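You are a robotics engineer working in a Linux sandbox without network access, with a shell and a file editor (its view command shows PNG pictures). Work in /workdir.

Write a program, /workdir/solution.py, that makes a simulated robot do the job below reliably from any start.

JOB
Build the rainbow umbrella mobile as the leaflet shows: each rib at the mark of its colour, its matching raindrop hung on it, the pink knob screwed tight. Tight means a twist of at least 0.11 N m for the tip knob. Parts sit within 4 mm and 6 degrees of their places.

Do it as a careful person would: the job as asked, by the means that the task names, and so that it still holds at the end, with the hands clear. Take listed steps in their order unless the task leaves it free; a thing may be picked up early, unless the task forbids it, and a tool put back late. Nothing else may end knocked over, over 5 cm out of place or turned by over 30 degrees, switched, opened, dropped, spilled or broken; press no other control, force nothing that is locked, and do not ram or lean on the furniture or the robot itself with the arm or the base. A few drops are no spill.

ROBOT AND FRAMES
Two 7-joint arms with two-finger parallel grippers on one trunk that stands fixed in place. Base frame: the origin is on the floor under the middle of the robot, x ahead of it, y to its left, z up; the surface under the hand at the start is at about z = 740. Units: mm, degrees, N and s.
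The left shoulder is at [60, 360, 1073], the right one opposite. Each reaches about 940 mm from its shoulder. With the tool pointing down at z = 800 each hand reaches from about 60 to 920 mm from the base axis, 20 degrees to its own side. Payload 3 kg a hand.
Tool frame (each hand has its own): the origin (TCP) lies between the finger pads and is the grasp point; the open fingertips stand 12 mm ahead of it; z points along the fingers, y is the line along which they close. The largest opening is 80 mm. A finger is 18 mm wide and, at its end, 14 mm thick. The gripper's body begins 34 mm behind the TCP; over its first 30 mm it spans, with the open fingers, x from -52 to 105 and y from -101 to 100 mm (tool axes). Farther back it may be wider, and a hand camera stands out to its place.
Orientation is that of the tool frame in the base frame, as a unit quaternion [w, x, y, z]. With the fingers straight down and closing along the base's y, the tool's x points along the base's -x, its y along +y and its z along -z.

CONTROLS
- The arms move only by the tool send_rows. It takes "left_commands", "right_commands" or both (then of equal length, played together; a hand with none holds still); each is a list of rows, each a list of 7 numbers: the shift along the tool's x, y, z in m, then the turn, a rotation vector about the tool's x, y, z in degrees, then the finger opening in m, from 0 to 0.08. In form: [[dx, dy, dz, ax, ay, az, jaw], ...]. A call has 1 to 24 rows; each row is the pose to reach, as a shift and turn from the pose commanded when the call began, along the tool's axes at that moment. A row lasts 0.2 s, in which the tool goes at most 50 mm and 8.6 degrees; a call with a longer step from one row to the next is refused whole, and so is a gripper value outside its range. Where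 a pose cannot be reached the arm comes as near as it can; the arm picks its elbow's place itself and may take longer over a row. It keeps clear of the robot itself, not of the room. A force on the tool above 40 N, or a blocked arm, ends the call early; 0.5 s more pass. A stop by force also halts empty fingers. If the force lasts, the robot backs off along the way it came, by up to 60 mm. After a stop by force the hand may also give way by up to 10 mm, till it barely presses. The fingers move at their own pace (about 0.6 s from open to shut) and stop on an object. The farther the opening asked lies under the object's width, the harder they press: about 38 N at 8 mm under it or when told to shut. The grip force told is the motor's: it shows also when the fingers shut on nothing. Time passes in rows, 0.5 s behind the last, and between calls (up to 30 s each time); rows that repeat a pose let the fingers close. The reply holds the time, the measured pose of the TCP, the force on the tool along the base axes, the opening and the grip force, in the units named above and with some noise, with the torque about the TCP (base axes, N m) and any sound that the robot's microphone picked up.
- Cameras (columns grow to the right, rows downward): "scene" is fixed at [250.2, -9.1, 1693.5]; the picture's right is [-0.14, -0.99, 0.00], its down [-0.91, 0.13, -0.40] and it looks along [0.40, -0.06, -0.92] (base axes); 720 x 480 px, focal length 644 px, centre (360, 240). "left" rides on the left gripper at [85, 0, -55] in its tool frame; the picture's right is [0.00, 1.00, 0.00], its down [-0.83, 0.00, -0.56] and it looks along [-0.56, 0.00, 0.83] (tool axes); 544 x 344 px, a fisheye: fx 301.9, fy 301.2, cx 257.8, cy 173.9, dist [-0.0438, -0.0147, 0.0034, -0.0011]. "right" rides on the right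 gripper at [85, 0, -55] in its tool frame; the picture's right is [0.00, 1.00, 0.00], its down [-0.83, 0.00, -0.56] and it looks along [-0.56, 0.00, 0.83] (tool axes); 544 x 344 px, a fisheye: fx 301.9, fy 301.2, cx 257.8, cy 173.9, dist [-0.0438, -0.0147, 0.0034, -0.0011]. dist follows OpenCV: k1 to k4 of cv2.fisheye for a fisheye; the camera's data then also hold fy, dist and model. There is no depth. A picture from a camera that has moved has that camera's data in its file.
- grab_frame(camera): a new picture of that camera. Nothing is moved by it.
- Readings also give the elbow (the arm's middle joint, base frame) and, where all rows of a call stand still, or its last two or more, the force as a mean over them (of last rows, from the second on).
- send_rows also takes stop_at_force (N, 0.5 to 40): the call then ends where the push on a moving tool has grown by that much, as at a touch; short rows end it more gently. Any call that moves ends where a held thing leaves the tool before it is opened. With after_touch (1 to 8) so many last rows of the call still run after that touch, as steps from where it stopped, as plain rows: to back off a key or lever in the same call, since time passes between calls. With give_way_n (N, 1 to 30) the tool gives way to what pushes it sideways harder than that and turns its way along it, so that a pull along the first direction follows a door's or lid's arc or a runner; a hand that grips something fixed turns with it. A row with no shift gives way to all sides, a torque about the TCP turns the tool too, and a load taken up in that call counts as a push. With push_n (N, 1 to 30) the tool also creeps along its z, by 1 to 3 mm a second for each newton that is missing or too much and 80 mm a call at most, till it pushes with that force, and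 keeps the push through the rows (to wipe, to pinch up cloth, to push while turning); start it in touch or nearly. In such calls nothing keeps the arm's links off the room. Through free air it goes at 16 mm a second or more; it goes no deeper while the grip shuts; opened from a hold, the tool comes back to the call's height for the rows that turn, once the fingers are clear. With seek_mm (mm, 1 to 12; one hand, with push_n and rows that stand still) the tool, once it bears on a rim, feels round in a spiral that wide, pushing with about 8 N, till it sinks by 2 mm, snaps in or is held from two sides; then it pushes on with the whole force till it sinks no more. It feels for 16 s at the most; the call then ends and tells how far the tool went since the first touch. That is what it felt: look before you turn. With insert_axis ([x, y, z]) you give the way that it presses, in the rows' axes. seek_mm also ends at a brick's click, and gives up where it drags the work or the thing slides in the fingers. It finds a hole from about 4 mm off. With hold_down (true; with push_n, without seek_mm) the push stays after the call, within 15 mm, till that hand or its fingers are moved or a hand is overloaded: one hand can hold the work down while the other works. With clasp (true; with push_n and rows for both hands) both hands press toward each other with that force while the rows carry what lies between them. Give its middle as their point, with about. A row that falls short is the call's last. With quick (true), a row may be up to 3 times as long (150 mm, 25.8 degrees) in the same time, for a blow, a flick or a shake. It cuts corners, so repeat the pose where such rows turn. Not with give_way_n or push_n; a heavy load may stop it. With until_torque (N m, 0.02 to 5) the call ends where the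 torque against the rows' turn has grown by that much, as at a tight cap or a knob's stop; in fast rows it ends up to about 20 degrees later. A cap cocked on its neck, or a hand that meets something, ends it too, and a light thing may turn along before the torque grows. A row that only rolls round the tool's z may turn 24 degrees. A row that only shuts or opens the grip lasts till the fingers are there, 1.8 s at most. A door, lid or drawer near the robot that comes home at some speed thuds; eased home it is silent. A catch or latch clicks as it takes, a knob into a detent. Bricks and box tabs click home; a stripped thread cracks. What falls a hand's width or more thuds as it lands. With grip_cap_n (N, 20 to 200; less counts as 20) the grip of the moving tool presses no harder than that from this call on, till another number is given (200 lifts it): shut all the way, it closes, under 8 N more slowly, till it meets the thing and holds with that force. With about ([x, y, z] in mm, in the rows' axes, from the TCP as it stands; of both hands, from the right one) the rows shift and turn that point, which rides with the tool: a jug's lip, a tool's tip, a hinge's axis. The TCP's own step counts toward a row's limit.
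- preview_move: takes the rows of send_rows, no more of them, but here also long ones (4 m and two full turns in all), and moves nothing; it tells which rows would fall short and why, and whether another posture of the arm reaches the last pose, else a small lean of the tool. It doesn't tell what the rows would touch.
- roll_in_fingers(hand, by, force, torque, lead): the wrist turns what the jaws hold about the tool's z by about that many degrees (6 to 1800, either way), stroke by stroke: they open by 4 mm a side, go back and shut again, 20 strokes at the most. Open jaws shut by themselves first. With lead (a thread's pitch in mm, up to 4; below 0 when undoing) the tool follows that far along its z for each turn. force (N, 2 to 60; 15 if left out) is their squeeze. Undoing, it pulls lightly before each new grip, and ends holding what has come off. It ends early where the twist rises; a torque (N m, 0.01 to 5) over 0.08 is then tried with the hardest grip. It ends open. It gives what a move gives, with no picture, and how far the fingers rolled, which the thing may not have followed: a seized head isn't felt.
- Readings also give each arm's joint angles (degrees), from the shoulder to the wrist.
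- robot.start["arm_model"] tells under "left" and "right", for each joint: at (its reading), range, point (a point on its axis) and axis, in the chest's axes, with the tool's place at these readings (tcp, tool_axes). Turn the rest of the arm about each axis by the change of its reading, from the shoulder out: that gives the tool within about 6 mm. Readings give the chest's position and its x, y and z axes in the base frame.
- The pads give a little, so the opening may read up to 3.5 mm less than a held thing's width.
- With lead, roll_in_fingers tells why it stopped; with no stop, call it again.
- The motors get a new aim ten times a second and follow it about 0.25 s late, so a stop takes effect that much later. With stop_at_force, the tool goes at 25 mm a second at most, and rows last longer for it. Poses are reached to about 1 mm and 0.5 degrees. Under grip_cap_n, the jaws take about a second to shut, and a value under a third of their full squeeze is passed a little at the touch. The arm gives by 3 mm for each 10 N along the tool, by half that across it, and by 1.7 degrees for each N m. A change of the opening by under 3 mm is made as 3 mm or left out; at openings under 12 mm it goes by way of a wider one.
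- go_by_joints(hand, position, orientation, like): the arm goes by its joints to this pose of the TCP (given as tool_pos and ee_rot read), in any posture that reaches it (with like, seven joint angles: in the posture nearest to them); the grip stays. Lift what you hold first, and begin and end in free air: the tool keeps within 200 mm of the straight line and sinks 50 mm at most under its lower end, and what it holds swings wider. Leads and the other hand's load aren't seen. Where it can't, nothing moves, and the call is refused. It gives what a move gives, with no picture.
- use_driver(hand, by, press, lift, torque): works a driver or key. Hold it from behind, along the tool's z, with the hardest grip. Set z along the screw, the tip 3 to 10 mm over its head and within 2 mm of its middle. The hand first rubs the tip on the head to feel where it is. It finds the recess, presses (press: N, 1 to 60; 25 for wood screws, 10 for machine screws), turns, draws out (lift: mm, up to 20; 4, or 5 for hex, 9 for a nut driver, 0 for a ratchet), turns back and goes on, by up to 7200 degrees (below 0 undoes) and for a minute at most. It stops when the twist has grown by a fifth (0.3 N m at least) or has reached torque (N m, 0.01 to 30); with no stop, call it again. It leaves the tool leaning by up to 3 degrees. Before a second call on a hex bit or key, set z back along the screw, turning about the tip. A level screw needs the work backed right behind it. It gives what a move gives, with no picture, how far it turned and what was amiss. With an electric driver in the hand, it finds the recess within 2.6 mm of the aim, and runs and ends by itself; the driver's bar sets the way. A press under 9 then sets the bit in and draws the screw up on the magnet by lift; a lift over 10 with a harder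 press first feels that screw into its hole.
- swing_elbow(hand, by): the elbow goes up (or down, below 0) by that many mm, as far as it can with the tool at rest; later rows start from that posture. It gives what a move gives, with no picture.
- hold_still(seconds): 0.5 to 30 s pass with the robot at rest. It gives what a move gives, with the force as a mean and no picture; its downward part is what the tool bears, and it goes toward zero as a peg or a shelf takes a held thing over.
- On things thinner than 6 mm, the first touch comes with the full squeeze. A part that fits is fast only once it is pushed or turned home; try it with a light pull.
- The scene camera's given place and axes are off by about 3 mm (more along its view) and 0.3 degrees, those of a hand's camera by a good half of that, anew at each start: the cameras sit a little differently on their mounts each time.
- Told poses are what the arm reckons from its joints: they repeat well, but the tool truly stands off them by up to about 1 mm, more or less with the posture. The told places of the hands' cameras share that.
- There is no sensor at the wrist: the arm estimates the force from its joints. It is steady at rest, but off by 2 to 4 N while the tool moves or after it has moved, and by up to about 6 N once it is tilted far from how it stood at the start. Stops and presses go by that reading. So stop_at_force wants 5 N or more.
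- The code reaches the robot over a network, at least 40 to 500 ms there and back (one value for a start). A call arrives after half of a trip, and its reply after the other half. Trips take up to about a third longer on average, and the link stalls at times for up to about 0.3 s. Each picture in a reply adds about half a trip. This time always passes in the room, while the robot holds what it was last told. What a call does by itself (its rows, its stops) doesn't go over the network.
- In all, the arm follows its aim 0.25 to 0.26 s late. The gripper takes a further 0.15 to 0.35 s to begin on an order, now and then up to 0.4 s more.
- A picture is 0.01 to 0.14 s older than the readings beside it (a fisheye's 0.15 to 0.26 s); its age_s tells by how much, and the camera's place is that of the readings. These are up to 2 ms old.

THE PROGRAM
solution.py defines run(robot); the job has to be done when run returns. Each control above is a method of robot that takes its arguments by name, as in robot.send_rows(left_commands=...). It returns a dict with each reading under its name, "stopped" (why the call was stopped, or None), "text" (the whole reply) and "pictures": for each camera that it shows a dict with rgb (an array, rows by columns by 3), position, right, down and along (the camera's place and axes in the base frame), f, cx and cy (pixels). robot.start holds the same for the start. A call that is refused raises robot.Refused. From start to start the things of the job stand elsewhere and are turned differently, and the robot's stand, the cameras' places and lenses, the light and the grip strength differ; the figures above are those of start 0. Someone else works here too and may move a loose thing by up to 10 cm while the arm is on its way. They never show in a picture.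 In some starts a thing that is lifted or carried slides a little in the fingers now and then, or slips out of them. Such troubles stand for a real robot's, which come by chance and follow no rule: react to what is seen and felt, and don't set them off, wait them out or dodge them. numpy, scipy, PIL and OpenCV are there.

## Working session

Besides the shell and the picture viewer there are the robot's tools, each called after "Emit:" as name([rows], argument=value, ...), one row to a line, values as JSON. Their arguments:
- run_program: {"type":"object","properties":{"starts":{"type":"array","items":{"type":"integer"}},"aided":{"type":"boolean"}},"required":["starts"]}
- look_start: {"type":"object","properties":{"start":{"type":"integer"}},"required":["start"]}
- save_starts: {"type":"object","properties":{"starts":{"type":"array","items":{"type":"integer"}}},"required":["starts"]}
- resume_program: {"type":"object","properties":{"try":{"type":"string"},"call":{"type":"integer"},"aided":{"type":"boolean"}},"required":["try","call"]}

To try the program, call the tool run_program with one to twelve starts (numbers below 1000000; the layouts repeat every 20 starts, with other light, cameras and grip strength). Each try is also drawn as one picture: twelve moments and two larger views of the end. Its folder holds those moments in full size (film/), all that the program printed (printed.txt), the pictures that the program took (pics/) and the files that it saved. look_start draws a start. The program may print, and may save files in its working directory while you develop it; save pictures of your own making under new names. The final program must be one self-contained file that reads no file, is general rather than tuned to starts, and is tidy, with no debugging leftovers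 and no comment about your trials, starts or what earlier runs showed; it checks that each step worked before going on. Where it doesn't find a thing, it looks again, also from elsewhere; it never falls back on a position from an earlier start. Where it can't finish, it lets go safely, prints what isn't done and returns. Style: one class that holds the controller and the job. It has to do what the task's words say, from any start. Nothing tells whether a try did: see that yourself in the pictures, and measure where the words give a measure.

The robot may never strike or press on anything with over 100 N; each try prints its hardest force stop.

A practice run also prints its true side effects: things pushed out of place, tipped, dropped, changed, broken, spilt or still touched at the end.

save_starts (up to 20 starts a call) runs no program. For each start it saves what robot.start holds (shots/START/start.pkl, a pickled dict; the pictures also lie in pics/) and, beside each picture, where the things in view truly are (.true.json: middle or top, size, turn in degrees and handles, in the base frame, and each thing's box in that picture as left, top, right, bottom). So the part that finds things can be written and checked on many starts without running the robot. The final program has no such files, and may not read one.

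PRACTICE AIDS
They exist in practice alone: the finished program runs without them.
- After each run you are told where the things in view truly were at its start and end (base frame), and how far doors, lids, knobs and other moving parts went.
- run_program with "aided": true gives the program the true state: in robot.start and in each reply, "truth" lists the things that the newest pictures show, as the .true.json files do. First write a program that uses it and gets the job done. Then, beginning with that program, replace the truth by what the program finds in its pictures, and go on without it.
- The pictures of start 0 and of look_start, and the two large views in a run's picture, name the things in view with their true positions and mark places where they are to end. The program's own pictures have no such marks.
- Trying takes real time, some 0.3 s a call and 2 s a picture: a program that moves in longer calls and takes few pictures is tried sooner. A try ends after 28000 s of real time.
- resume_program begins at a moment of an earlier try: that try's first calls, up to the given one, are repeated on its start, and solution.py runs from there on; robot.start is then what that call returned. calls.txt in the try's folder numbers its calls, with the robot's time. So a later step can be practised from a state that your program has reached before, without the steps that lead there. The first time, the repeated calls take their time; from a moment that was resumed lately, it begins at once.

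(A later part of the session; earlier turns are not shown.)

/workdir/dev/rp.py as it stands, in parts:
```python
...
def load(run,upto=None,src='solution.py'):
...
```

```bash
cd /workdir && cat src/2_vision.py && cat dev/hook.py dev/mk.sh dev/x1.py dev/rp.py
```

```text
# ------------------------------------------------------------------ pictures
# A view is a white-balanced picture with its lens and the poses of its camera and its hand.
# A thing is a dict with a shape, a pose and a tone (a colour's index, PINK or DARK).

CAMERA = shift(85.0, 0.0, -54.65) @ turn(y=-34.25) @ turn(z=90.0)      # in the tool frame


def thing(form, pose, tone=None):
    return {"shape": form, "pose": pose, "tone": tone}


def project(view, points):
    """Pixel places of points in a fisheye picture."""
    x, y, z = np.moveaxis(carry(inv(view["pose"]), points), -1, 0)
    radius = np.maximum(np.hypot(x, y), 1e-9)
    angle = np.minimum(np.arctan2(radius, z), 1.3)
    scale = angle * np.polyval([*view["dist"][::-1], 1.0], angle ** 2) / radius
    return np.stack([x * scale, y * scale], -1) * view["focal"] + view["centre"]


def in_picture(view, pixels, border=4):
    size = np.array(view["rgb"].shape[1::-1])
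    return ((pixels > border) & (pixels < size - 1 - border)).all(-1) \
        & (norm(pixels - view["centre"], axis=-1) < 292)


def sample(image, pixels, how=cv2.INTER_LINEAR):
    return cv2.remap(image, pixels.astype(np.float32), None, how, borderMode=cv2.BORDER_REPLICATE)


def hidden(points, eye, things):
    """Which points lie behind the solids of these things, seen from `eye`."""
    behind = np.zeros(len(points), bool)
    for item in things:
        for pose, low, high, cells in item["shape"]["solids"]:
            back = inv(item["pose"] @ pose)
            start, end = carry(back, points), carry(back, eye)
            if np.all((end > low) & (end < high)):
                continue
            ray = end - start + 1e-9
            a, b = (low - start) / ray, (high - start) / ray
            enter = np.maximum(np.minimum(a, b).max(1), 0.0)
            leave = np.minimum(np.maximum(a, b).min(1), 1.0)
            hit = np.flatnonzero((enter < leave) & ~behind)
            if cells is not None and len(hit):
                parts = np.linspace(enter[hit], leave[hit], 14, axis=1)[..., None]
                inside = start[hit, None] + parts * ray[hit, None]
                index = np.round((inside - low) * 4).astype(int)
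                hit = hit[cells[index[..., 2], index[..., 0]].any(1)]
            behind[hit] = True
    return behind


def hue_and_saturation(rgb):
    hsv = cv2.cvtColor(np.clip(rgb, 1.0, None).astype(np.float32), cv2.COLOR_RGB2HSV)
    return hsv[..., 0], hsv[..., 1]


def likeness(rgb, tone):
    """From 0 to 1: how well colours match the hue of a tone."""
    hue, saturation = hue_and_saturation(rgb)
    width = np.array([16.0, 11.0, 13.0, 35.0, 25.0, 22.0, 28.0, 22.0])[tone]
    return np.exp(-(wrap(hue - HUES[tone]) / width) ** 2) * np.clip((saturation - 0.12) / 0.25, 0, 1)


def white_balance(rgb):
    """The colour of the bright, nearly grey and unclipped part of a picture."""
    pixels = cv2.GaussianBlur(rgb.astype(np.float32), (0, 0), 1.0).reshape(-1, 3)
    pixels = pixels[(pixels.max(1) < 250) & (pixels.min(1) > 0.65 * pixels.max(1))]
    pixels = pixels[pixels.min(1) >= np.percentile(pixels.min(1), 60)]
    return np.median(pixels / pixels.mean(1, keepdims=True), 0)


# ------------------------------------------------------------------ fitting outlines

def match_edges(view, item, reach, others):
    """Looks for a thing's outline within `reach` pixels of where its pose puts it.

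    Gives the outline's visible points, the pixels by which each moves across the edge for a mm,
    the distance to the edge found and that edge's weight (0 where there is none).
    """
    form, pose, eye = item["shape"], item["pose"], spot(view["pose"])
    edges = form["edges"] @ pose[:3, :3].T
    edges[:, 0] += spot(pose)
    sight = eye - edges[:, 0]
    keep = (edges[:, 2] * sight).sum(1) * (edges[:, 3] * sight).sum(1) < 0
    keep &= in_picture(view, project(view, edges[:, 0]))
    keep[keep] = ~hidden(edges[keep, 0] + 0.35 * unit(edges[keep, 4]), eye, [item, *others])
    points, tones = edges[keep, 0], np.broadcast_to(form.get("tones", item["tone"]), len(keep))[keep]
    if not len(points):
        return points, points, np.zeros(0), np.zeros(0)
    pixels = project(view, points)
    slope = np.stack([project(view, points + 0.1 * axis) - pixels for axis in np.eye(3)], 2) * 10
    ahead = unit(np.einsum("nij,nj->ni", slope, edges[keep, 1]))
    across = ahead[:, ::-1] * [1, -1]
    across *= np.sign(np.einsum("ni,nij,nj->n", across, slope, edges[keep, 4]))[:, None]

    steps = np.arange(-reach - 2.0, reach + 2.01, 0.5)
    line = pixels[:, None] + steps[:, None] * across[:, None]
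    profile = np.mean([sample(view["rgb"], line + k * ahead[:, None], cv2.INTER_CUBIC)
                       for k in (-0.8, 0.0, 0.8)], 0)
    strength = norm(profile[:, 4:-1] - profile[:, 1:-4], axis=2)
    strength = (strength[:, 1:] + strength[:, :-1]) / 2
    inner, outer = profile[:, :-6], profile[:, 6:]
    dark, tint = (tones == DARK)[:, None], np.minimum(tones, PINK)[:, None]
    darker = (outer.sum(2) - inner.sum(2)) / np.maximum(outer.sum(2), 30.0)
    fitting = np.where(dark, np.clip(2.5 * darker, 0, 1),
                       np.clip(likeness(inner, tint) - 0.8 * likeness(outer, tint), 0, 1))[:, 1:-1]
    before, here, after = strength[:, :-2], strength[:, 1:-1], strength[:, 2:]
    steps = steps[4:-4]
    score = np.sqrt(here) * fitting * ((here >= before) & (here > after) & (here > 7) & (fitting > 0.15))
    best = (score * (1 - 0.5 * (steps / reach) ** 2)).argmax(1)
    at = np.arange(len(best)), best
    bend = np.minimum(before[at] - 2 * here[at] + after[at], -1e-6)
    offset = steps[best] + np.clip(0.25 * (before[at] - after[at]) / bend, -0.25, 0.25)
    return points, np.einsum("ni,nij->nj", across, slope), offset, np.minimum(score[at] / 3.5, 1.0)


def fit(views, items, slack, others=(), reaches=(6, 4, 2.5, 2), frame=None):
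    """Moves things as one body till their outlines lie on the edges in the views.

    `slack` tells how far off the six coordinates of `frame` (else of the first thing) may be.
    Gives the motion in the base frame, the share of the outline found and the points found.
    """
    frame = items[0]["pose"] if frame is None else frame
    stiffness = np.diag(1.0 / np.square(slack))
    step, motion, share, found = np.zeros(6), np.eye(4), 0.0, 0
    for reach in reaches:
        moved = [{**item, "pose": motion @ item["pose"]} for item in items]
        matches = [match_edges(view, item, reach,
                               [*view["hands"], *others, *(m for m in moved if m is not item)])
                   for view in views for item in moved]
        points, slopes, offsets, weights = (np.concatenate(part) for part in zip(*matches))
        if np.count_nonzero(weights) < 8:
            return motion, 0.0, 0
        now = motion @ frame
        rows = np.hstack([slopes @ now[:3, :3],
                          np.radians(np.cross(points - spot(now), slopes) @ now[:3, :3])])
        change = np.zeros(6)
        for scale in np.geomspace(reach, max(0.5, reach / 4), 8):
            weight = weights / (1 + ((offsets - rows @ change) / scale) ** 2) ** 2
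            change = np.linalg.solve(rows.T @ (rows * weight[:, None]) + stiffness,
                                     rows.T @ (weight * offsets) - stiffness @ step)
        step = untwist(twist(step) @ twist(change))
        motion = frame @ twist(step) @ inv(frame)
        found = np.count_nonzero((weights > 0) & (abs(offsets - rows @ change) < 1.0))
        share = found / len(points)
    return motion, share, found


# ------------------------------------------------------------------ searching the table

CELL = 2.0
GRID = np.stack(np.meshgrid(np.arange(280, 960, CELL), np.arange(-560, 360, CELL), indexing="ij"), -1)


def plan(view, height):
    """The picture laid out on a level plane, and where it shows that plane."""
    points = np.dstack([GRID, np.full(GRID.shape[:2], height)])
    pixels, sparse = project(view, points), points[2::4, 2::4]
    behind = hidden(sparse.reshape(-1, 3), spot(view["pose"]), view["hands"]).reshape(sparse.shape[:2])
    behind = cv2.resize(cv2.dilate(behind.astype(np.uint8), np.ones((3, 3))), GRID.shape[1::-1])
    return sample(view["rgb"], pixels), in_picture(view, pixels) & (behind == 0)


def paleness(views, height):
    """Near 0 where some view shows bare table, well below it on dark or coloured things."""
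    layers = []
    for view in views:
        rgb, seen = plan(view, height)
        level = np.log(np.maximum(rgb.min(2), 12.0))
        layers.append(np.where(seen, level - np.percentile(level[seen], 75), np.nan))
    return np.array(layers)


def stencil(mask):
    return (mask / mask.sum()).astype(np.float32)


def offsets_within(radius):
    return np.mgrid[-radius:radius + 1:CELL, -radius:radius + 1:CELL]


def smooth(image, kernel):
    return cv2.filter2D(image.astype(np.float32), -1, kernel.astype(np.float32))


def peaks(score, count, apart=30):
    """The cells with the highest scores, some way apart."""
    score, cells = score.copy(), []
    for _ in range(count):
        cells.append(np.unravel_index(score.argmax(), score.shape))
        score[norm(GRID - GRID[cells[-1]], axis=2) < apart] = -np.inf
    return cells


def rack_guesses(views, form):
    """Dark oblongs of a rack's size with pale table on all four sides."""
    pale = np.nan_to_num(np.fmax.reduce(paleness(views, TABLE + RACK_HEIGHT)), nan=-0.6)
    half, (x, y), scores = form["solids"][0][2], offsets_within(150), []
    yaws = np.arange(-18, 19, 3)
    for yaw in np.radians(yaws):
        u, v = x * np.cos(yaw) + y * np.sin(yaw), y * np.cos(yaw) - x * np.sin(yaw)
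        sides = []
        for a, b, length, width in ((u, v, half[0], half[1]), (v, u, half[1], half[0])):
            for sign in (-1, 1):
                band = (abs(b) < width) & (abs(sign * a - length) < 12)
                sides.append(smooth(pale, stencil(band & (sign * a > length))
                                    - stencil(band & (sign * a < length))))
        scores.append(np.mean(sides, 0) + np.min(sides, 0))
    return [shift(*GRID[cell], TABLE + RACK_HEIGHT) @ turn(z=yaws[np.argmax(scores, 0)[cell]])
            for cell in peaks(np.max(scores, 0), 3)]


def stand_guesses(views):
    """Places round which the hues go once through the rainbow, as on the hub."""
    x, y = offsets_within(40)
    wheel = stencil(abs(np.hypot(x, y) - 33) < 3.5) * np.exp(-1j * np.arctan2(y, x))
    total, count = 0.0, 0.0
    for view in views:
        rgb, seen = plan(view, TABLE + HUB_HEIGHT)
        hue, saturation = hue_and_saturation(rgb)
        phase = np.interp(hue, [*HUES[:7], HUES[0] + 360], np.linspace(0, 2 * np.pi, 8))
        total = total + seen * np.clip((saturation - 0.12) / 0.25, 0, 1) * np.exp(1j * phase)
        count = count + seen
    field = total / np.maximum(count, 1)
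    match = smooth(field.real, wheel.real) - smooth(field.imag, wheel.imag) \
        + 1j * (smooth(field.real, wheel.imag) + smooth(field.imag, wheel.real))
    return [shift(*GRID[cell], TABLE + HUB_HEIGHT) @ turn(z=-np.angle(match[cell], deg=True))
            for cell in peaks(abs(match), 3)]


def ring_guesses(views):
    """Dark grey discs with pale table all round."""
    x, y = offsets_within(34)
    radius, angle = np.hypot(x, y), np.degrees(np.arctan2(y, x))
    pale = np.nan_to_num(np.fmax.reduce(paleness(views, TABLE + RING_HEIGHT / 2)), nan=-0.6)
    round_it = [smooth(pale, stencil((abs(radius - 24) < 4) & (abs(wrap(angle - a)) < 30)))
                for a in range(0, 360, 60)]
    score = np.sort(round_it, 0)[1] - smooth(pale, stencil(abs(radius - 11) < 5))
    return [shift(*GRID[cell], TABLE) for cell in peaks(score, 4)]


def tone_map(views, tone, height):
    """How well the views agree that there is something of this tone at this height."""
    layers = [np.where(seen, likeness(rgb, tone), np.nan) for rgb, seen in (plan(v, height) for v in views)]
    return np.nansum(layers, 0) / np.maximum(np.isfinite(layers).sum(0), min(2, len(views)))


def knob_guesses(views):
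    """Pink blobs."""
    radius = np.hypot(*offsets_within(30))
    score = smooth(tone_map(views, PINK, TABLE + 12), stencil(radius < 11) - stencil(abs(radius - 25) < 4))
    return [shift(*GRID[cell], TABLE) for cell in peaks(score, 4)]


def face_tones(views, item, others):
    """How well the visible face of a flat part matches each of the seven colours."""
    outline = item["shape"]["skin"] * [1, 0, 1]
    middle = outline.mean(0) + [0, 0, 12]
    points, votes = carry(item["pose"], middle + 0.75 * (outline - middle)), []
    for view in views:
        pixels = project(view, points)
        seen = in_picture(view, pixels) & ~hidden(points, spot(view["pose"]), [*view["hands"], *others])
        if seen.any():
            votes.append(likeness(sample(view["rgb"], pixels[None, seen]), np.arange(7)[:, None]))
    return np.hstack(votes).mean(1) if votes else np.zeros(7)


# ================================================================== dev hook
import pickle as _pk, time as _tm, traceback as _tb, os as _os, sys as _sys
np.set_printoptions(suppress=True, linewidth=220, precision=2)
_LOG = []; _REC = []; _FITS = []
def log(*a): _LOG.append(' '.join(str(x) for x in a))
def brief(p): return np.round([*spot(p), *Rotation.from_matrix(p[:3,:3]).as_euler('ZYX',degrees=True)],1)
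class Spy:
    def __init__(s, robot, replay=None):
        s.r = robot; s.replay = replay or []; s.start = s.replay[0][2] if s.replay else robot.start; s.n = 0
        _REC.append(('start', {}, s.start))
    def __getattr__(s, name):
        if name == 'Refused': return s.r.Refused
        def f(**kw):
            s.n += 1
            if s.n < len(s.replay):
                rep = s.replay[s.n][2]
                assert s.replay[s.n][0] == name, ('replay differs', s.n, name, s.replay[s.n][0])
            else:
                try: rep = getattr(s.r, name)(**kw)
                except Exception as e:
                    log(f'#{s.n}', name, 'REFUSED', e); raise
            _REC.append((name, kw, rep))
            h = kw.get('hand') or ('left' if 'left_commands' in kw else 'right')
            o = {k: v for k, v in kw.items() if not k.endswith('_commands')}
            if name == 'grab_frame': log(f'#{s.n} picture', kw['camera'])
            elif h + '_tool_pos' in rep:
                log(f'#{s.n}', name[:4], h[0], len(kw.get(h + '_commands', [])), o or '', 'p', np.array(rep[h + '_tool_pos']), 'F', np.array(rep[h + '_ft_force']), 'w', rep[h + '_grip_width'], 't', rep['clock'], 'STOP ' + str(rep['stopped']) if rep['stopped'] else '')
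                if name not in ('send_rows','hold_still') or 'seek_mm' in kw or 'push_n' in kw: log('     text:', rep['text'][:330].replace('\n', ' | '))
            return rep
        return f
_fit0 = fit
def _name(it):
    for k, v in SHAPES.items():
        if it['shape'] is v: return k
    return 'pads'
def fit(views, items, slack, others=(), **kw):
    r = _fit0(views, items, slack, others, **kw)
    fr = kw.get('frame'); fr = items[0]['pose'] if fr is None else fr
    log(f'   fit{len(_FITS)}', _name(items[0]), items[0]['tone'], f'x{len(items)} v{len(views)}', 'd', untwist(inv(fr) @ r[0] @ fr), 'share %.2f n %d' % r[1:3], 'at', brief(r[0] @ fr))
    _FITS.append(dict(views=list(views), items=[dict(i) for i in items], others=[dict(i) for i in others], slack=slack, kw=kw, out=r))
    return r
def _finish():
    open('log.txt', 'w').write('\n'.join(_LOG) + '\n')
    _pk.dump(_REC, open('rec.pkl', 'wb'))
    if _os.environ.get('KEEPFITS'): _pk.dump(_FITS, open('fits.pkl', 'wb'))
_run0 = globals().get('run')
RESUME = None
def run(robot):
    replay = None
    if RESUME: replay = _pk.load(open(f'/workdir/runs/{RESUME[0]}/rec.pkl', 'rb'))[:RESUME[1] + 1]
    try: (globals().get('experiment') or _run0)(Spy(robot, replay))
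    except Exception: log(_tb.format_exc()); print(_tb.format_exc()[-500:])
    finally: _finish()
#!/bin/bash
# mk.sh [experiment files]: dev build
cd /workdir; cat src/*.py dev/hook.py "$@" > solution.py; python3 -c "import ast;ast.parse(open('solution.py').read())"
def experiment(robot):
    b=MobileBuilder(robot)
    b.survey()
    T=b.things
    def stand(v,names=('stand',)):
        b.level('stand',828,b.mounted)
        b.locate([v],list(names),[3,3,.7,.2,.2,2],moving=b.mounted)
    h='left'
    b.level('stand',828)
    # stand
    POST=shift(z=50)@DOWN
    def post(): return shift(*spot(T['stand']['pose']))@POST
    b.set_fingers(h,50); b.travel(h,shift(z=70)@post()); stand(b.look(h))
    b.go(h,post(),speed=80); b.grip(h,'stand')
    site=shift(590,-37,828); psi=b.azimuth(h,site)
    yaw=bearing(T['stand']['pose'][:3,0]); d=(302+psi+SECTOR/2-yaw+SECTOR/2)%SECTOR-SECTOR/2
    G=site@turn(z=yaw+d); log('turn stand by',d)
    b.go(h,shift(z=6)@b.aim[h],speed=30); b.go(h,b.tool_for(h,shift(z=6)@G),speed=60); b.go(h,b.tool_for(h,G),speed=15)
    b.release(h,50); b.go(h,shift(z=70)@b.aim[h]); stand(b.look(h))
    for k,dx,dy in ((0,0,0),(1,0,0),(2,2,0),(3,0,1.5),(4,-3,0),(5,0,-2.5),(6,0,0)):
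        name=COLOURS[k]+' rib'; log('=====',name,dx,dy)
        b.opening[h]=16
        b.travel(h,shift(z=45)@T[name]['pose']@RIB_GRIP)
        v=b.look(h)
        ribs=[c+' rib' for c in COLOURS if c+' rib' not in b.mounted]
        b.locate([v],ribs,[2,2,1,.1,.1,.5],frame=T[name]['pose'])
        b.locate([v],[name],[.5,.5,.3,1,1,1],reaches=(3,2,2))
        b.go(h,T[name]['pose']@RIB_GRIP,speed=80)
        b.grip(h,name)
        b.go(h,shift(z=30)@b.aim[h],speed=60)
        b.look(h)
        b.travel(h,b.tool_for(h,slot_pose(T['stand']['pose'],k)@shift(0,8,40)))
        stand(b.look(h))
        S=slot_pose(T['stand']['pose'],k)@shift(dx,dy,0)
        b.go(h,b.tool_for(h,S@shift(z=TAB_DEPTH+4)),speed=60,rest=2)
        log('  track',untwist(inv(S)@T[name]['pose']))
        ok=b.move(h,b.tool_for(h,S@shift(z=-2.5)),speed=6,stop_at_force=8)
        log('  seat',ok,untwist(inv(S)@T[name]['pose']))
        if untwist(inv(S)@T[name]['pose'])[2]>3:
            b.send(h,[b.aim[h]]*4,push_n=12,seek_mm=4); b.aim[h]=b.tool(h)
            log('  seek',untwist(inv(S)@T[name]['pose']))
        b.look(h)
        b.release(h,16)
        b.mounted.append(name); T[name]['pose']=slot_pose(T['stand']['pose'],k)
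        b.go(h,shift(z=45)@b.aim[h],speed=80)
        v=b.look(h); stand(v)
        fit([v],[T[name]],[1,1,1,3,3,3],[t for n,t in T.items() if n!=name])
    for name,gz,op,seat in (('ring',15,60,POST_TOP),('knob',17,50,POST_TOP+RING_HEIGHT)):
        log('=====',name)
        def at(): return shift(*spot(T[name]['pose']))@shift(z=gz)@DOWN
        b.level(name,TABLE); b.opening[h]=op
        b.travel(h,shift(z=60)@at()); v=b.look(h)
        b.level(name,TABLE); b.locate([v],[name],[3,3,.7,.1,.1,.1],reaches=(10,6,4,2,2)); b.level(name,TABLE)
        b.go(h,at(),speed=80); b.grip(h,name); b.go(h,shift(z=40)@b.aim[h],speed=60)
        v=b.look(h)
        fit([v],[T[name]],[2,2,2,.1,.1,.1])
        def over(z): return shift(*spot(T['stand']['pose']))@shift(z=z)@turn(z=bearing(T[name]['pose'][:3,0]))
        b.travel(h,b.tool_for(h,over(STUD_TOP+40))); stand(b.look(h),b.mounted)
        b.go(h,b.tool_for(h,over(STUD_TOP+5)),speed=60,rest=2); b.look(h)
        ok=b.move(h,b.tool_for(h,over(seat-2.5)),speed=6,stop_at_force=8)
        log('  seat',ok,untwist(inv(over(seat))@T[name]['pose']))
        b.look(h)
        if name=='knob':
            for i in range(4):
                b.call('roll_in_fingers',hand=h,by=720,force=15,torque=0.16,lead=2.0); b.aim[h]=b.tool(h); b.opening[h]=b.width(h)
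                b.look(h)
                if 'twist' in b.readings['text'] or b.readings['stopped']: break
        b.release(h,op); b.mounted.append(name); T[name]['pose']=over(seat)
        b.go(h,shift(z=60)@b.aim[h],speed=80); stand(b.look(h),b.mounted)
    b.park(h)
    h='right'
    for k in range(7):
        name=COLOURS[k]+' raindrop'; log('=====',name)
        b.opening[h]=16
        b.travel(h,shift(z=45)@T[name]['pose']@DROP_GRIP)
        v=b.look(h)
        drops=[c+' raindrop' for c in COLOURS if c+' raindrop' not in b.mounted]
        b.locate([v],drops,[2,2,1,.1,.1,.5],frame=T[name]['pose'])
        b.locate([v],[name],[.5,.5,.3,1,1,1],reaches=(3,2,2))
        b.go(h,T[name]['pose']@DROP_GRIP,speed=80)
        b.grip(h,name)
        b.go(h,shift(z=30)@b.aim[h],speed=60)
        b.look(h)
        rib=T[COLOURS[k]+' rib']
        def hook(x,z,s,lean=DROP_LEAN): return b.tool_for(h,rib['pose']@shift(x,0,z)@turn(y=lean)@turn(z=s))
        s=min((-90,90),key=lambda s:abs(b.yaw(h,hook(100,4,s))-b.azimuth(h,hook(100,4,s))-57))
        b.travel(h,hook(104,4.3,s)); v=b.look(h)
        stand(v,[n for n in b.mounted if 'rain' not in n])
        b.locate([v],[COLOURS[k]+' rib'],[.5,.5,.3,1,1,1],reaches=(3,2,2))
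        b.go(h,hook(97,4.3,s),speed=20,rest=2); b.look(h)
        ok=b.move(h,hook(78.5,4.3,s),speed=8,stop_at_force=5); b.look(h)
        b.go(h,hook(77,-1,s),speed=10); 
        b.release(h,12); b.set_fingers(h,22)
        b.mounted.append(name); T[name]['pose']=rib['pose']@shift(78.5,0,-2)@turn(z=s)
        b.go(h,b.aim[h]@shift(z=-40),speed=60)
        v=b.look(h)
        fit([v],[T[name]],[2,2,2,5,5,5],[t for n,t in T.items() if n!=name])
    b.park(h)
"""offline replay of a recorded run through the current solution.py: rp.load(run) -> namespace with _FITS"""
import sys,pickle; sys.path.insert(0,'dev')
from mont import *
def load(run,upto=None,src='solution.py'):
    G={}; exec(open(src).read(),G)
    rec=pickle.load(open(f'runs/{run}/rec.pkl','rb'))[:upto]
    class Dead:
        Refused=RuntimeError
        def __getattr__(s,n): raise EOFError
    try: (G.get('experiment') or G['_run0'])(G['Spy'](Dead(),rec))
    except Exception as e: print('replay ended:',repr(e)[:200])
    G['rec']=rec
    return G
def overlay(G,v,items,others=(),s=3,pad=20,reach=2,size=None):
    im=up(np.clip(v['rgb'],0,255).astype(np.uint8),s); P=[]
    for it in items:
        pts,sl,off,w=G['match_edges'](v,it,reach,[*v['hands'],*others,*(m for m in items if m is not it)])
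        if not len(pts): continue
        px=G['project'](v,pts); P.append(px)
        for p,o,k in zip(px,off,w):
            c=(0,255,0) if k>0 and abs(o)<1 else (255,255,0) if k>0 else (255,0,255)
            cv2.circle(im,tuple(int(round(a*16)) for a in (p+0.5)*s-0.5),16,c,-1,cv2.LINE_AA,4)
    if P:
        P=np.vstack(P); lo=np.maximum(P.min(0)-pad,0); hi=P.max(0)+pad
        im=im[int(lo[1]*s):int(hi[1]*s),int(lo[0]*s):int(hi[0]*s)]
    if size: im=im[:size[1],:size[0]]
    return im[::-1,::-1].copy()
def show(G,ids,cols=3,s=3,**kw):
    ims=[];lab=[]
    for i in ids:
        f=G['_FITS'][i]; items=[{**it,'pose':f['out'][0]@it['pose']} for it in f['items']]
        for v in f['views']:
            ims.append(overlay(G,v,items,f['others'],s,**kw)); lab.append(f"{i} {f['out'][1]:.2f}")
    mont(ims,cols,labels=lab)
def pics(run,ids=None,cols=3,s=1):
    rec=pickle.load(open(f'runs/{run}/rec.pkl','rb'))
    P=[(i,r[2]['pictures'][r[1]['camera']]['rgb']) for i,r in enumerate(rec) if r[0]=='grab_frame' and (ids is None or i in ids)]
    mont([up(p[::-1,::-1].copy(),s) for i,p in P],cols,labels=[i for i,p in P])
if __name__=='__main__':
    a=sys.argv
    if a[1]=='pics': pics(a[2],None if a[3]=='all' else [int(x) for x in a[3].split(',')],int(a[4]),float(a[5]))
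    if a[1]=='fits': show(load(a[2]),[int(x) for x in a[3].split(',')],int(a[4]),float(a[5]))
    if a[1]=='log': print('\n'.join(load(a[2])['_LOG']))
```

View /workdir/start0/pics/000_scene.png

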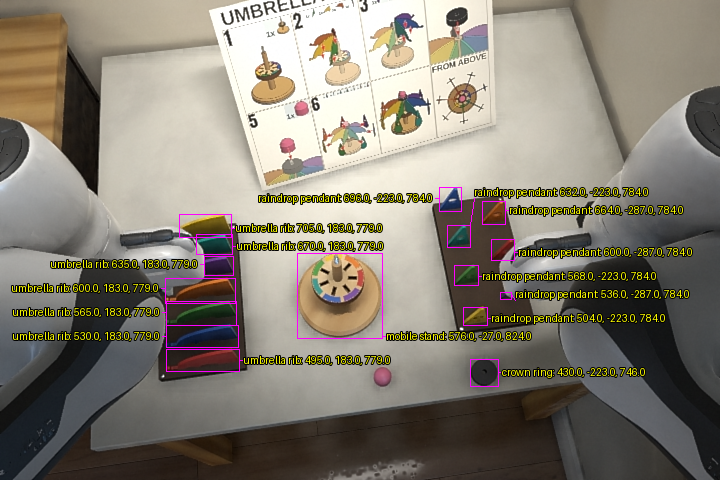

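```bash
cd /workdir && ls runs runs/008_start0 runs/008_start0/film | head -60; cat runs/008_start0/log.txt | sed -n 1,75p | cut -c1-220; cat dev/lay.py; python3 -c "
import json
d=json.load(open('shots/0/pics/000_scene.true.json')) if __import__('os').path.exists('shots/0/pics/000_scene.true.json') else None
print(json.dumps(d)[:2500])"
```

```text
runs:
002_start0
003_start0
004_start0
004_start20
004_start40
005_start1
005_start2
005_start3
005_start4
005_start5
005_start6
005_start7
005_start8
006_start0
007_start0
008_start0

runs/008_start0:
calls.txt
film
film.png
log.txt
pics
printed.txt
rec.pkl
solution.py

runs/008_start0/film:
00_0s.png
01_17s.png
02_41s.png
03_58s.png
04_77s.png
05_101s.png
06_122s.png
07_162s.png
08_191s.png
09_224s.png
10_284s.png
11_335s.png
#1 send l 6  p [ 539.6  110.1 1060. ] F [ 0.4  0.5 -0.8] w 79.9 t 1.9 
#2 picture left
#3 send l 8  p [ 619.8  110.3 1060. ] F [-0.2 -0.4 -1.2] w 79.9 t 5.0 
#4 picture left
   fit0 pads 8 x1 v2 d [ 0.53 -1.53  0.33 -0.05  0.02  0.07] share 0.96 n 158 at [ 85.5  -1.5 -54.3   0.1   0.   -0.1]
#5 send l 12  p [ 419.5  380.  1079.9] F [ 0.1 -0.4 -0.7] w 79.9 t 8.8 
#6 send r 7  p [ 540.  -229.6 1060.3] F [-1.1 -0.6 -1.3] w 79.9 t 11.0 
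#7 picture right
#8 send r 8  p [ 620.9 -230.  1060. ] F [ 0.  -0.8 -2.6] w 79.9 t 14.0 
#9 picture right
   fit1 pads 8 x1 v2 d [ 0.96 -0.2   1.12  0.14  0.04 -0.1 ] share 0.97 n 159 at [ 86.   -0.2 -53.5  -0.1   0.    0.1]
#10 send r 10  p [ 420.1 -379.6 1079.8] F [-0.2  0.4 -0.6] w 79.9 t 17.4 
   fit2 rib 0 x7 v4 d [-1.59  5.1  -0.15  0.03  0.11  0.08] share 0.75 n 3417 at [600.4 185.1 757.3   0.1   0.1   0. ]
   fit3 rib 2 x7 v4 d [ 3.11 -0.61 -2.05  0.01  0.   -9.19] share 0.14 n 602 at [ 603.2 -252.1  755.4   -0.2    0.     0. ]
   fit4 rib 0 x7 v4 d [-5.25  1.27  0.04  0.   -0.01 -5.7 ] share 0.03 n 112 at [652.8 319.3 757.5  -5.7  -0.    0. ]
   fit5 raindrop 2 x7 v4 d [ 0.86 -0.11 -1.01 -0.04  0.08  0.31] share 0.74 n 2197 at [ 600.9 -256.1  756.5    0.3    0.1   -0. ]
   fit6 raindrop 0 x7 v4 d [-7.09  1.04  0.07 -0.   -0.01  0.05] share 0.15 n 445 at [604.9 181.  757.6   0.1  -0.   -0. ]
   fit7 raindrop 3 x7 v4 d [ 0.13 -0.41 -0.02 -0.    0.    0.05] share 0.01 n 7 at [958.1 357.6 757.5  -9.    0.   -0. ]
   fit8 stand None x1 v4 d [-0.37  1.16 -4.12 -0.    0.    2.71] share 0.93 n 768 at [577.2 -27.9 823.9 -99.2   0.   -0. ]
   fit9 stand None x1 v4 d [-3.03 -3.72 -0.11 -0.   -0.   -4.17] share 0.21 n 90 at [ 835.2 -180.7  827.9   25.8   -0.     0. ]
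   fit10 stand None x1 v4 d [ 1.73  3.23  0.17  0.    0.   -2.6 ] share 0.10 n 20 at [915.4  10.8 828.2 -84.    0.    0. ]
   fit11 ring 8 x1 v4 d [ 3.36  4.85 -0.12  0.   -0.    0.  ] share 0.28 n 53 at [557.4 362.8 739.9   0.   -0.    0. ]
   fit12 ring 8 x1 v4 d [-2.81  2.36 -2.4   0.   -0.    0.  ] share 0.80 n 154 at [ 431.2 -223.6  737.6    0.    -0.     0. ]
   fit13 ring 8 x1 v4 d [-0.53 -0.71 -0.    0.   -0.    0.  ] share 0.08 n 5 at [353.5 353.3 740.    0.   -0.    0. ]
   fit14 ring 8 x1 v4 d [-1.9  -1.66 -0.14  0.    0.    0.  ] share 0.38 n 38 at [ 954.1 -269.7  739.9    0.     0.     0. ]
   fit15 knob 7 x1 v4 d [-1.91  0.95 -3.15  0.   -0.    0.  ] share 0.81 n 170 at [444.1 -75.  736.9   0.   -0.    0. ]
   fit16 knob 7 x1 v4 d [-5.05  1.19 -0.12 -0.   -0.   -0.  ] share 0.49 n 87 at [858.9  11.2 739.9  -0.   -0.   -0. ]
   fit17 knob 7 x1 v4 d [-10.14   1.34  -0.34  -0.    -0.    -0.  ] share 0.50 n 82 at [883.9   9.3 739.7  -0.   -0.   -0. ]
   fit18 knob 7 x1 v4 d [ 1.78 -0.99 -0.07  0.    0.   -0.  ] share 0.10 n 6 at [495.8 199.  739.9  -0.    0.    0. ]
#11 send l 3  p [ 419.8  380.  1079.9] F [ 0.4  0.3 -1.6] w 50.0 t 24.7 
#12 send l 12  p [ 577.   -28.3 1000.3] F [0.2 1.5 0.1] w 50.0 t 27.9 
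#13 send l 5  p [577.6 -28.  948.3] F [0.1 1.1 2.1] w 50.0 t 29.7 
#14 picture left
   fit19 stand None x1 v1 d [-0.56 -0.6  -0.7  -0.04 -0.01 -0.06] share 0.97 n 201 at [576.7 -27.2 827.3 -99.2  -0.   -0. ]
#15 send l 8  p [576.4 -26.7 877.4] F [-0.2  0.3  1.3] w 50.0 t 32.7 
#16 send l 3  p [576.4 -26.9 877.4] F [-0.7  0.   1. ] w 13.9 t 35.0 
turn stand by -21.33370514745456
#17 send l 4  p [576.4 -27.  880.4] F [-0.8  1.2 -8.4] w 13.9 t 36.7 
#18 send l 6  p [589.7 -36.5 884.4] F [ 0.9  0.3 -8. ] w 13.9 t 38.7 
#19 send l 5  p [589.8 -36.2 877.9] F [ 0.9 -0.3 -7.3] w 13.9 t 40.5 
#20 send l 3  p [589.8 -36.2 877.9] F [0.8 0.6 0.3] w 49.8 t 42.4 
#21 send l 5  p [589.7 -36.3 948.2] F [ 0.2  0.2 -0.8] w 49.8 t 44.3 
#22 picture left
   fit20 stand None x1 v1 d [-0.07  0.67 -0.71 -0.03 -0.01 -0.03] share 0.97 n 201 at [ 590.8  -36.9  827.3 -120.3   -0.    -0. ]
===== red rib 0 0
#23 send l 3  p [589.5 -36.  999.9] F [ 1.5  1.1 -0.4] w 16.0 t 46.2 
#24 send l 11  p [494.9 166.  999.9] F [ 1.8 -0.9  0. ] w 16.0 t 49.3 
#25 send l 8  p [495.1 165.9 845.7] F [ 0.2  0.4 -0.4] w 16.0 t 51.7 
#26 picture left
   fit21 rib 0 x7 v1 d [-0.15  1.04 -0.63  0.01 -0.05 -0.25] share 0.81 n 583 at [494.4 141.9 756.9  89.8  -0.1   0.1]
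   fit22 rib 0 x1 v1 d [ 0.03 -0.08  0.01  0.08 -0.11  0.08] share 0.92 n 123 at [494.5 141.9 756.9  89.9  -0.2   0.2]
#27 send l 6  p [494.4 165.4 800.4] F [-0.3  0.   2.2] w 16.0 t 54.4 
#28 send l 3  p [494.4 165.6 800. ] F [ 0.1 -0.1  2. ] w 3.6 t 56.3 
#29 send l 6  p [494.4 166.  830.1] F [ 0.4  0.3 -0.7] w 3.6 t 58.4 
#30 picture left
#31 send l 6  p [494.8 165.2 999.8] F [-0.5  1.6 -1. ] w 3.6 t 61.0 
#32 send l 11  p [534.6  42.8 999.4] F [ 0.7  1.3 -0.6] w 3.6 t 64.1 
#33 send l 11  p [575.3 -79.6 999.4] F [0.1 1.5 0.1] w 3.6 t 67.1 
#34 send l 6  p [575.5 -79.7 910.3] F [1.  0.8 0.9] w 3.6 t 69.2 
#35 picture left
   fit23 stand None x1 v1 d [ 0.1  -0.52 -0.66 -0.   -0.06 -0.02] share 0.99 n 168 at [ 590.3  -36.7  827.3 -120.4   -0.1   -0. ]
#36 send l 6  p [568.5 -74.7 887.4] F [ 0.5 -0.3  1.4] w 3.6 t 71.8 
  track [-0.71  0.07 17.   -0.02 -0.03  0.02]
#37 send l 20 {'stop_at_force': 8} p [568.4 -75.  870.3] F [-1.   3.7  7. ] w 3.6 t 76.7 
  seat True [-0.65  0.    0.03 -0.1   0.29  0.17]
#38 picture left
#39 send l 3  p [568.3 -74.9 870.3] F [-0.5  0.6  2.1] w 15.7 t 79.5 
#40 send l 6  p [568.  -74.7 912.9] F [0.  1.8 0.4] w 15.7 t 81.5 
#41 picture left
   fit24 stand None x1 v1 d [ 0.21 -0.06 -0.72 -0.02 -0.04  0.01] share 1.00 n 186 at [ 590.1  -36.9  827.3 -120.3   -0.    -0. ]
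   fit25 rib 0 x1 v1 d [ 0.96 -0.03  0.62 -0.35  0.06  0.09] share 1.00 n 153 at [ 579.1  -55.6  827.9 -120.3    0.    -0.4]
===== orange rib 0 0
#42 send l 4  p [ 568.2  -75.2 1000.1] F [ 0.8  1.  -0.8] w 15.7 t 83.7 
#43 send l 11  p [584.3  45.9 999.9] F [ 0.6 -1.2  0.7] w 15.7 t 86.8 
#44 send l 11  p [ 599.6  165.6 1000. ] F [-0.5  1.   0.3] w 15.7 t 89.9 
import sys,json,pickle,glob; sys.path.insert(0,'dev')
from geo import *; from mont import *
def layout(s):
    T={}
    for f in glob.glob(f'shots/{s%20}/pics/*.true.json'):
        for t in json.load(open(f))['things']: T.setdefault(t['name'],set()).add((*t['centre'],t['yaw']))
    R=np.array(list(T['umbrella rib'])); P=np.array(list(T['raindrop pendant']))
    rx=600+50*round((R[:,0].mean()-600)/50); oy=R[0,1]-183
    return rx,oy,list(T['mobile stand'])[0],list(T.get('crown ring',[(0,0,0,0)]))[0]
if __name__=='__main__':
  ims=[];lab=[]
  for s in range(20):
    d=pickle.load(open(f'shots/{s}/start.pkl','rb')); rx,oy,st,rg=layout(s); print(s,rx,oy,st,rg)
    im=rect(d['pictures']['scene'],[rx,oy,740],[0,-1,0],[1,0,0],(-320,520),(-230,330),0.45,grid=0)
    for x in (-200,105,206): cv2.line(im,(0,int((330-x)*.45)),(im.shape[1],int((330-x)*.45)),(0,255,0),1)
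    for y in (158,-287,-223): cv2.line(im,(int((320-y)*.45),0),(int((320-y)*.45),im.shape[0]),(0,255,0),1)
    ims.append(im); lab.append(s)
  mont(ims,4,labels=lab)
{"time_s": 0.0, "things": [{"name": "mobile stand", "centre": [576.0, -27.0, 824.0], "size": [130.0, 130.0, 167.0], "yaw": 145.0, "tilt": 0, "foot_top_z": [740.0, 907.0], "box": [297, 253, 382, 338]}, {"name": "umbrella rib", "centre": [495.0, 183.0, 779.0], "size": [105.0, 4.0, 72.0], "yaw": 90.0, "tilt": 0, "foot_top_z": [743.0, 816.0], "box": [166, 349, 239, 371]}, {"name": "raindrop pendant", "centre": [600.0, -287.0, 784.0], "size": [36.0, 4.0, 83.0], "yaw": -90.0, "tilt": 0, "foot_top_z": [743.0, 826.0], "box": [491, 239, 514, 260]}, {"name": "umbrella rib", "centre": [600.0, 183.0, 779.0], "size": [105.0, 4.0, 72.0], "yaw": 90.0, "tilt": 0, "foot_top_z": [743.0, 816.0], "box": [165, 278, 235, 303]}, {"name": "raindrop pendant", "centre": [664.0, -287.0, 784.0], "size": [36.0, 4.0, 83.0], "yaw": -90.0, "tilt": 0, "foot_top_z": [743.0, 826.0], "box": [482, 201, 505, 224]}, {"name": "umbrella rib", "centre": [705.0, 183.0, 779.0], "size": [105.0, 4.0, 72.0], "yaw": 90.0, "tilt": 0, "foot_top_z": [743.0, 816.0], "box": [179, 214, 231, 237]}, {"name": "raindrop pendant", "centre": [504.0, -223.0, 784.0], "size": [36.0, 4.0, 83.0], "yaw": -90.0, "tilt": 0, "foot_top_z": [743.0, 826.0], "box": [463, 307, 487, 325]}, {"name": "umbrella rib", "centre": [565.0, 183.0, 779.0], "size": [105.0, 4.0, 72.0], "yaw": 90.0, "tilt": 0, "foot_top_z": [743.0, 816.0], "box": [166, 301, 236, 325]}, {"name": "raindrop pendant", "centre": [568.0, -223.0, 784.0], "size": [36.0, 4.0, 83.0], "yaw": -90.0, "tilt": 0, "foot_top_z": [743.0, 826.0], "box": [454, 265, 478, 285]}, {"name": "umbrella rib", "centre": [670.0, 183.0, 779.0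], "size": [105.0, 4.0, 72.0], "yaw": 90.0, "tilt": 0, "foot_top_z": [743.0, 816.0], "box": [196, 234, 232, 254]}, {"name": "raindrop pendant", "centre": [632.0, -223.0, 784.0], "size": [36.0, 4.0, 83.0], "yaw": -90.0, "tilt": 0, "foot_top_z": [743.0, 826.0], "box": [447, 225, 470, 247]}, {"name": "umbrella rib", "centre": [530.0, 183.0, 779.0], "size": [105.0, 4.0, 72.0], "yaw": 90.0, "tilt": 0, "foot_top_z": [743.0, 816.0], "box": [166, 325, 238, 347]}, {"name": "raindrop pendant", "centre": [696.0, -223.0, 784.0], "size": [36.0, 4.0, 83.0], "yaw": -90.0, "tilt": 0, "foot_top_z": [743.0, 826.0], "box": [439, 187, 461, 211]}, {"name": "umbrella rib", "centre": [635.0, 183.0, 779.0], "size": [105.0, 4.0, 72.0], "yaw": 90.0, "tilt": 0, "foot_top_z": [743.0, 816.0], "box": [204, 256, 233, 275]}, {"name": "raindrop pendant", "centre": [536.0, -287.0, 784.
```

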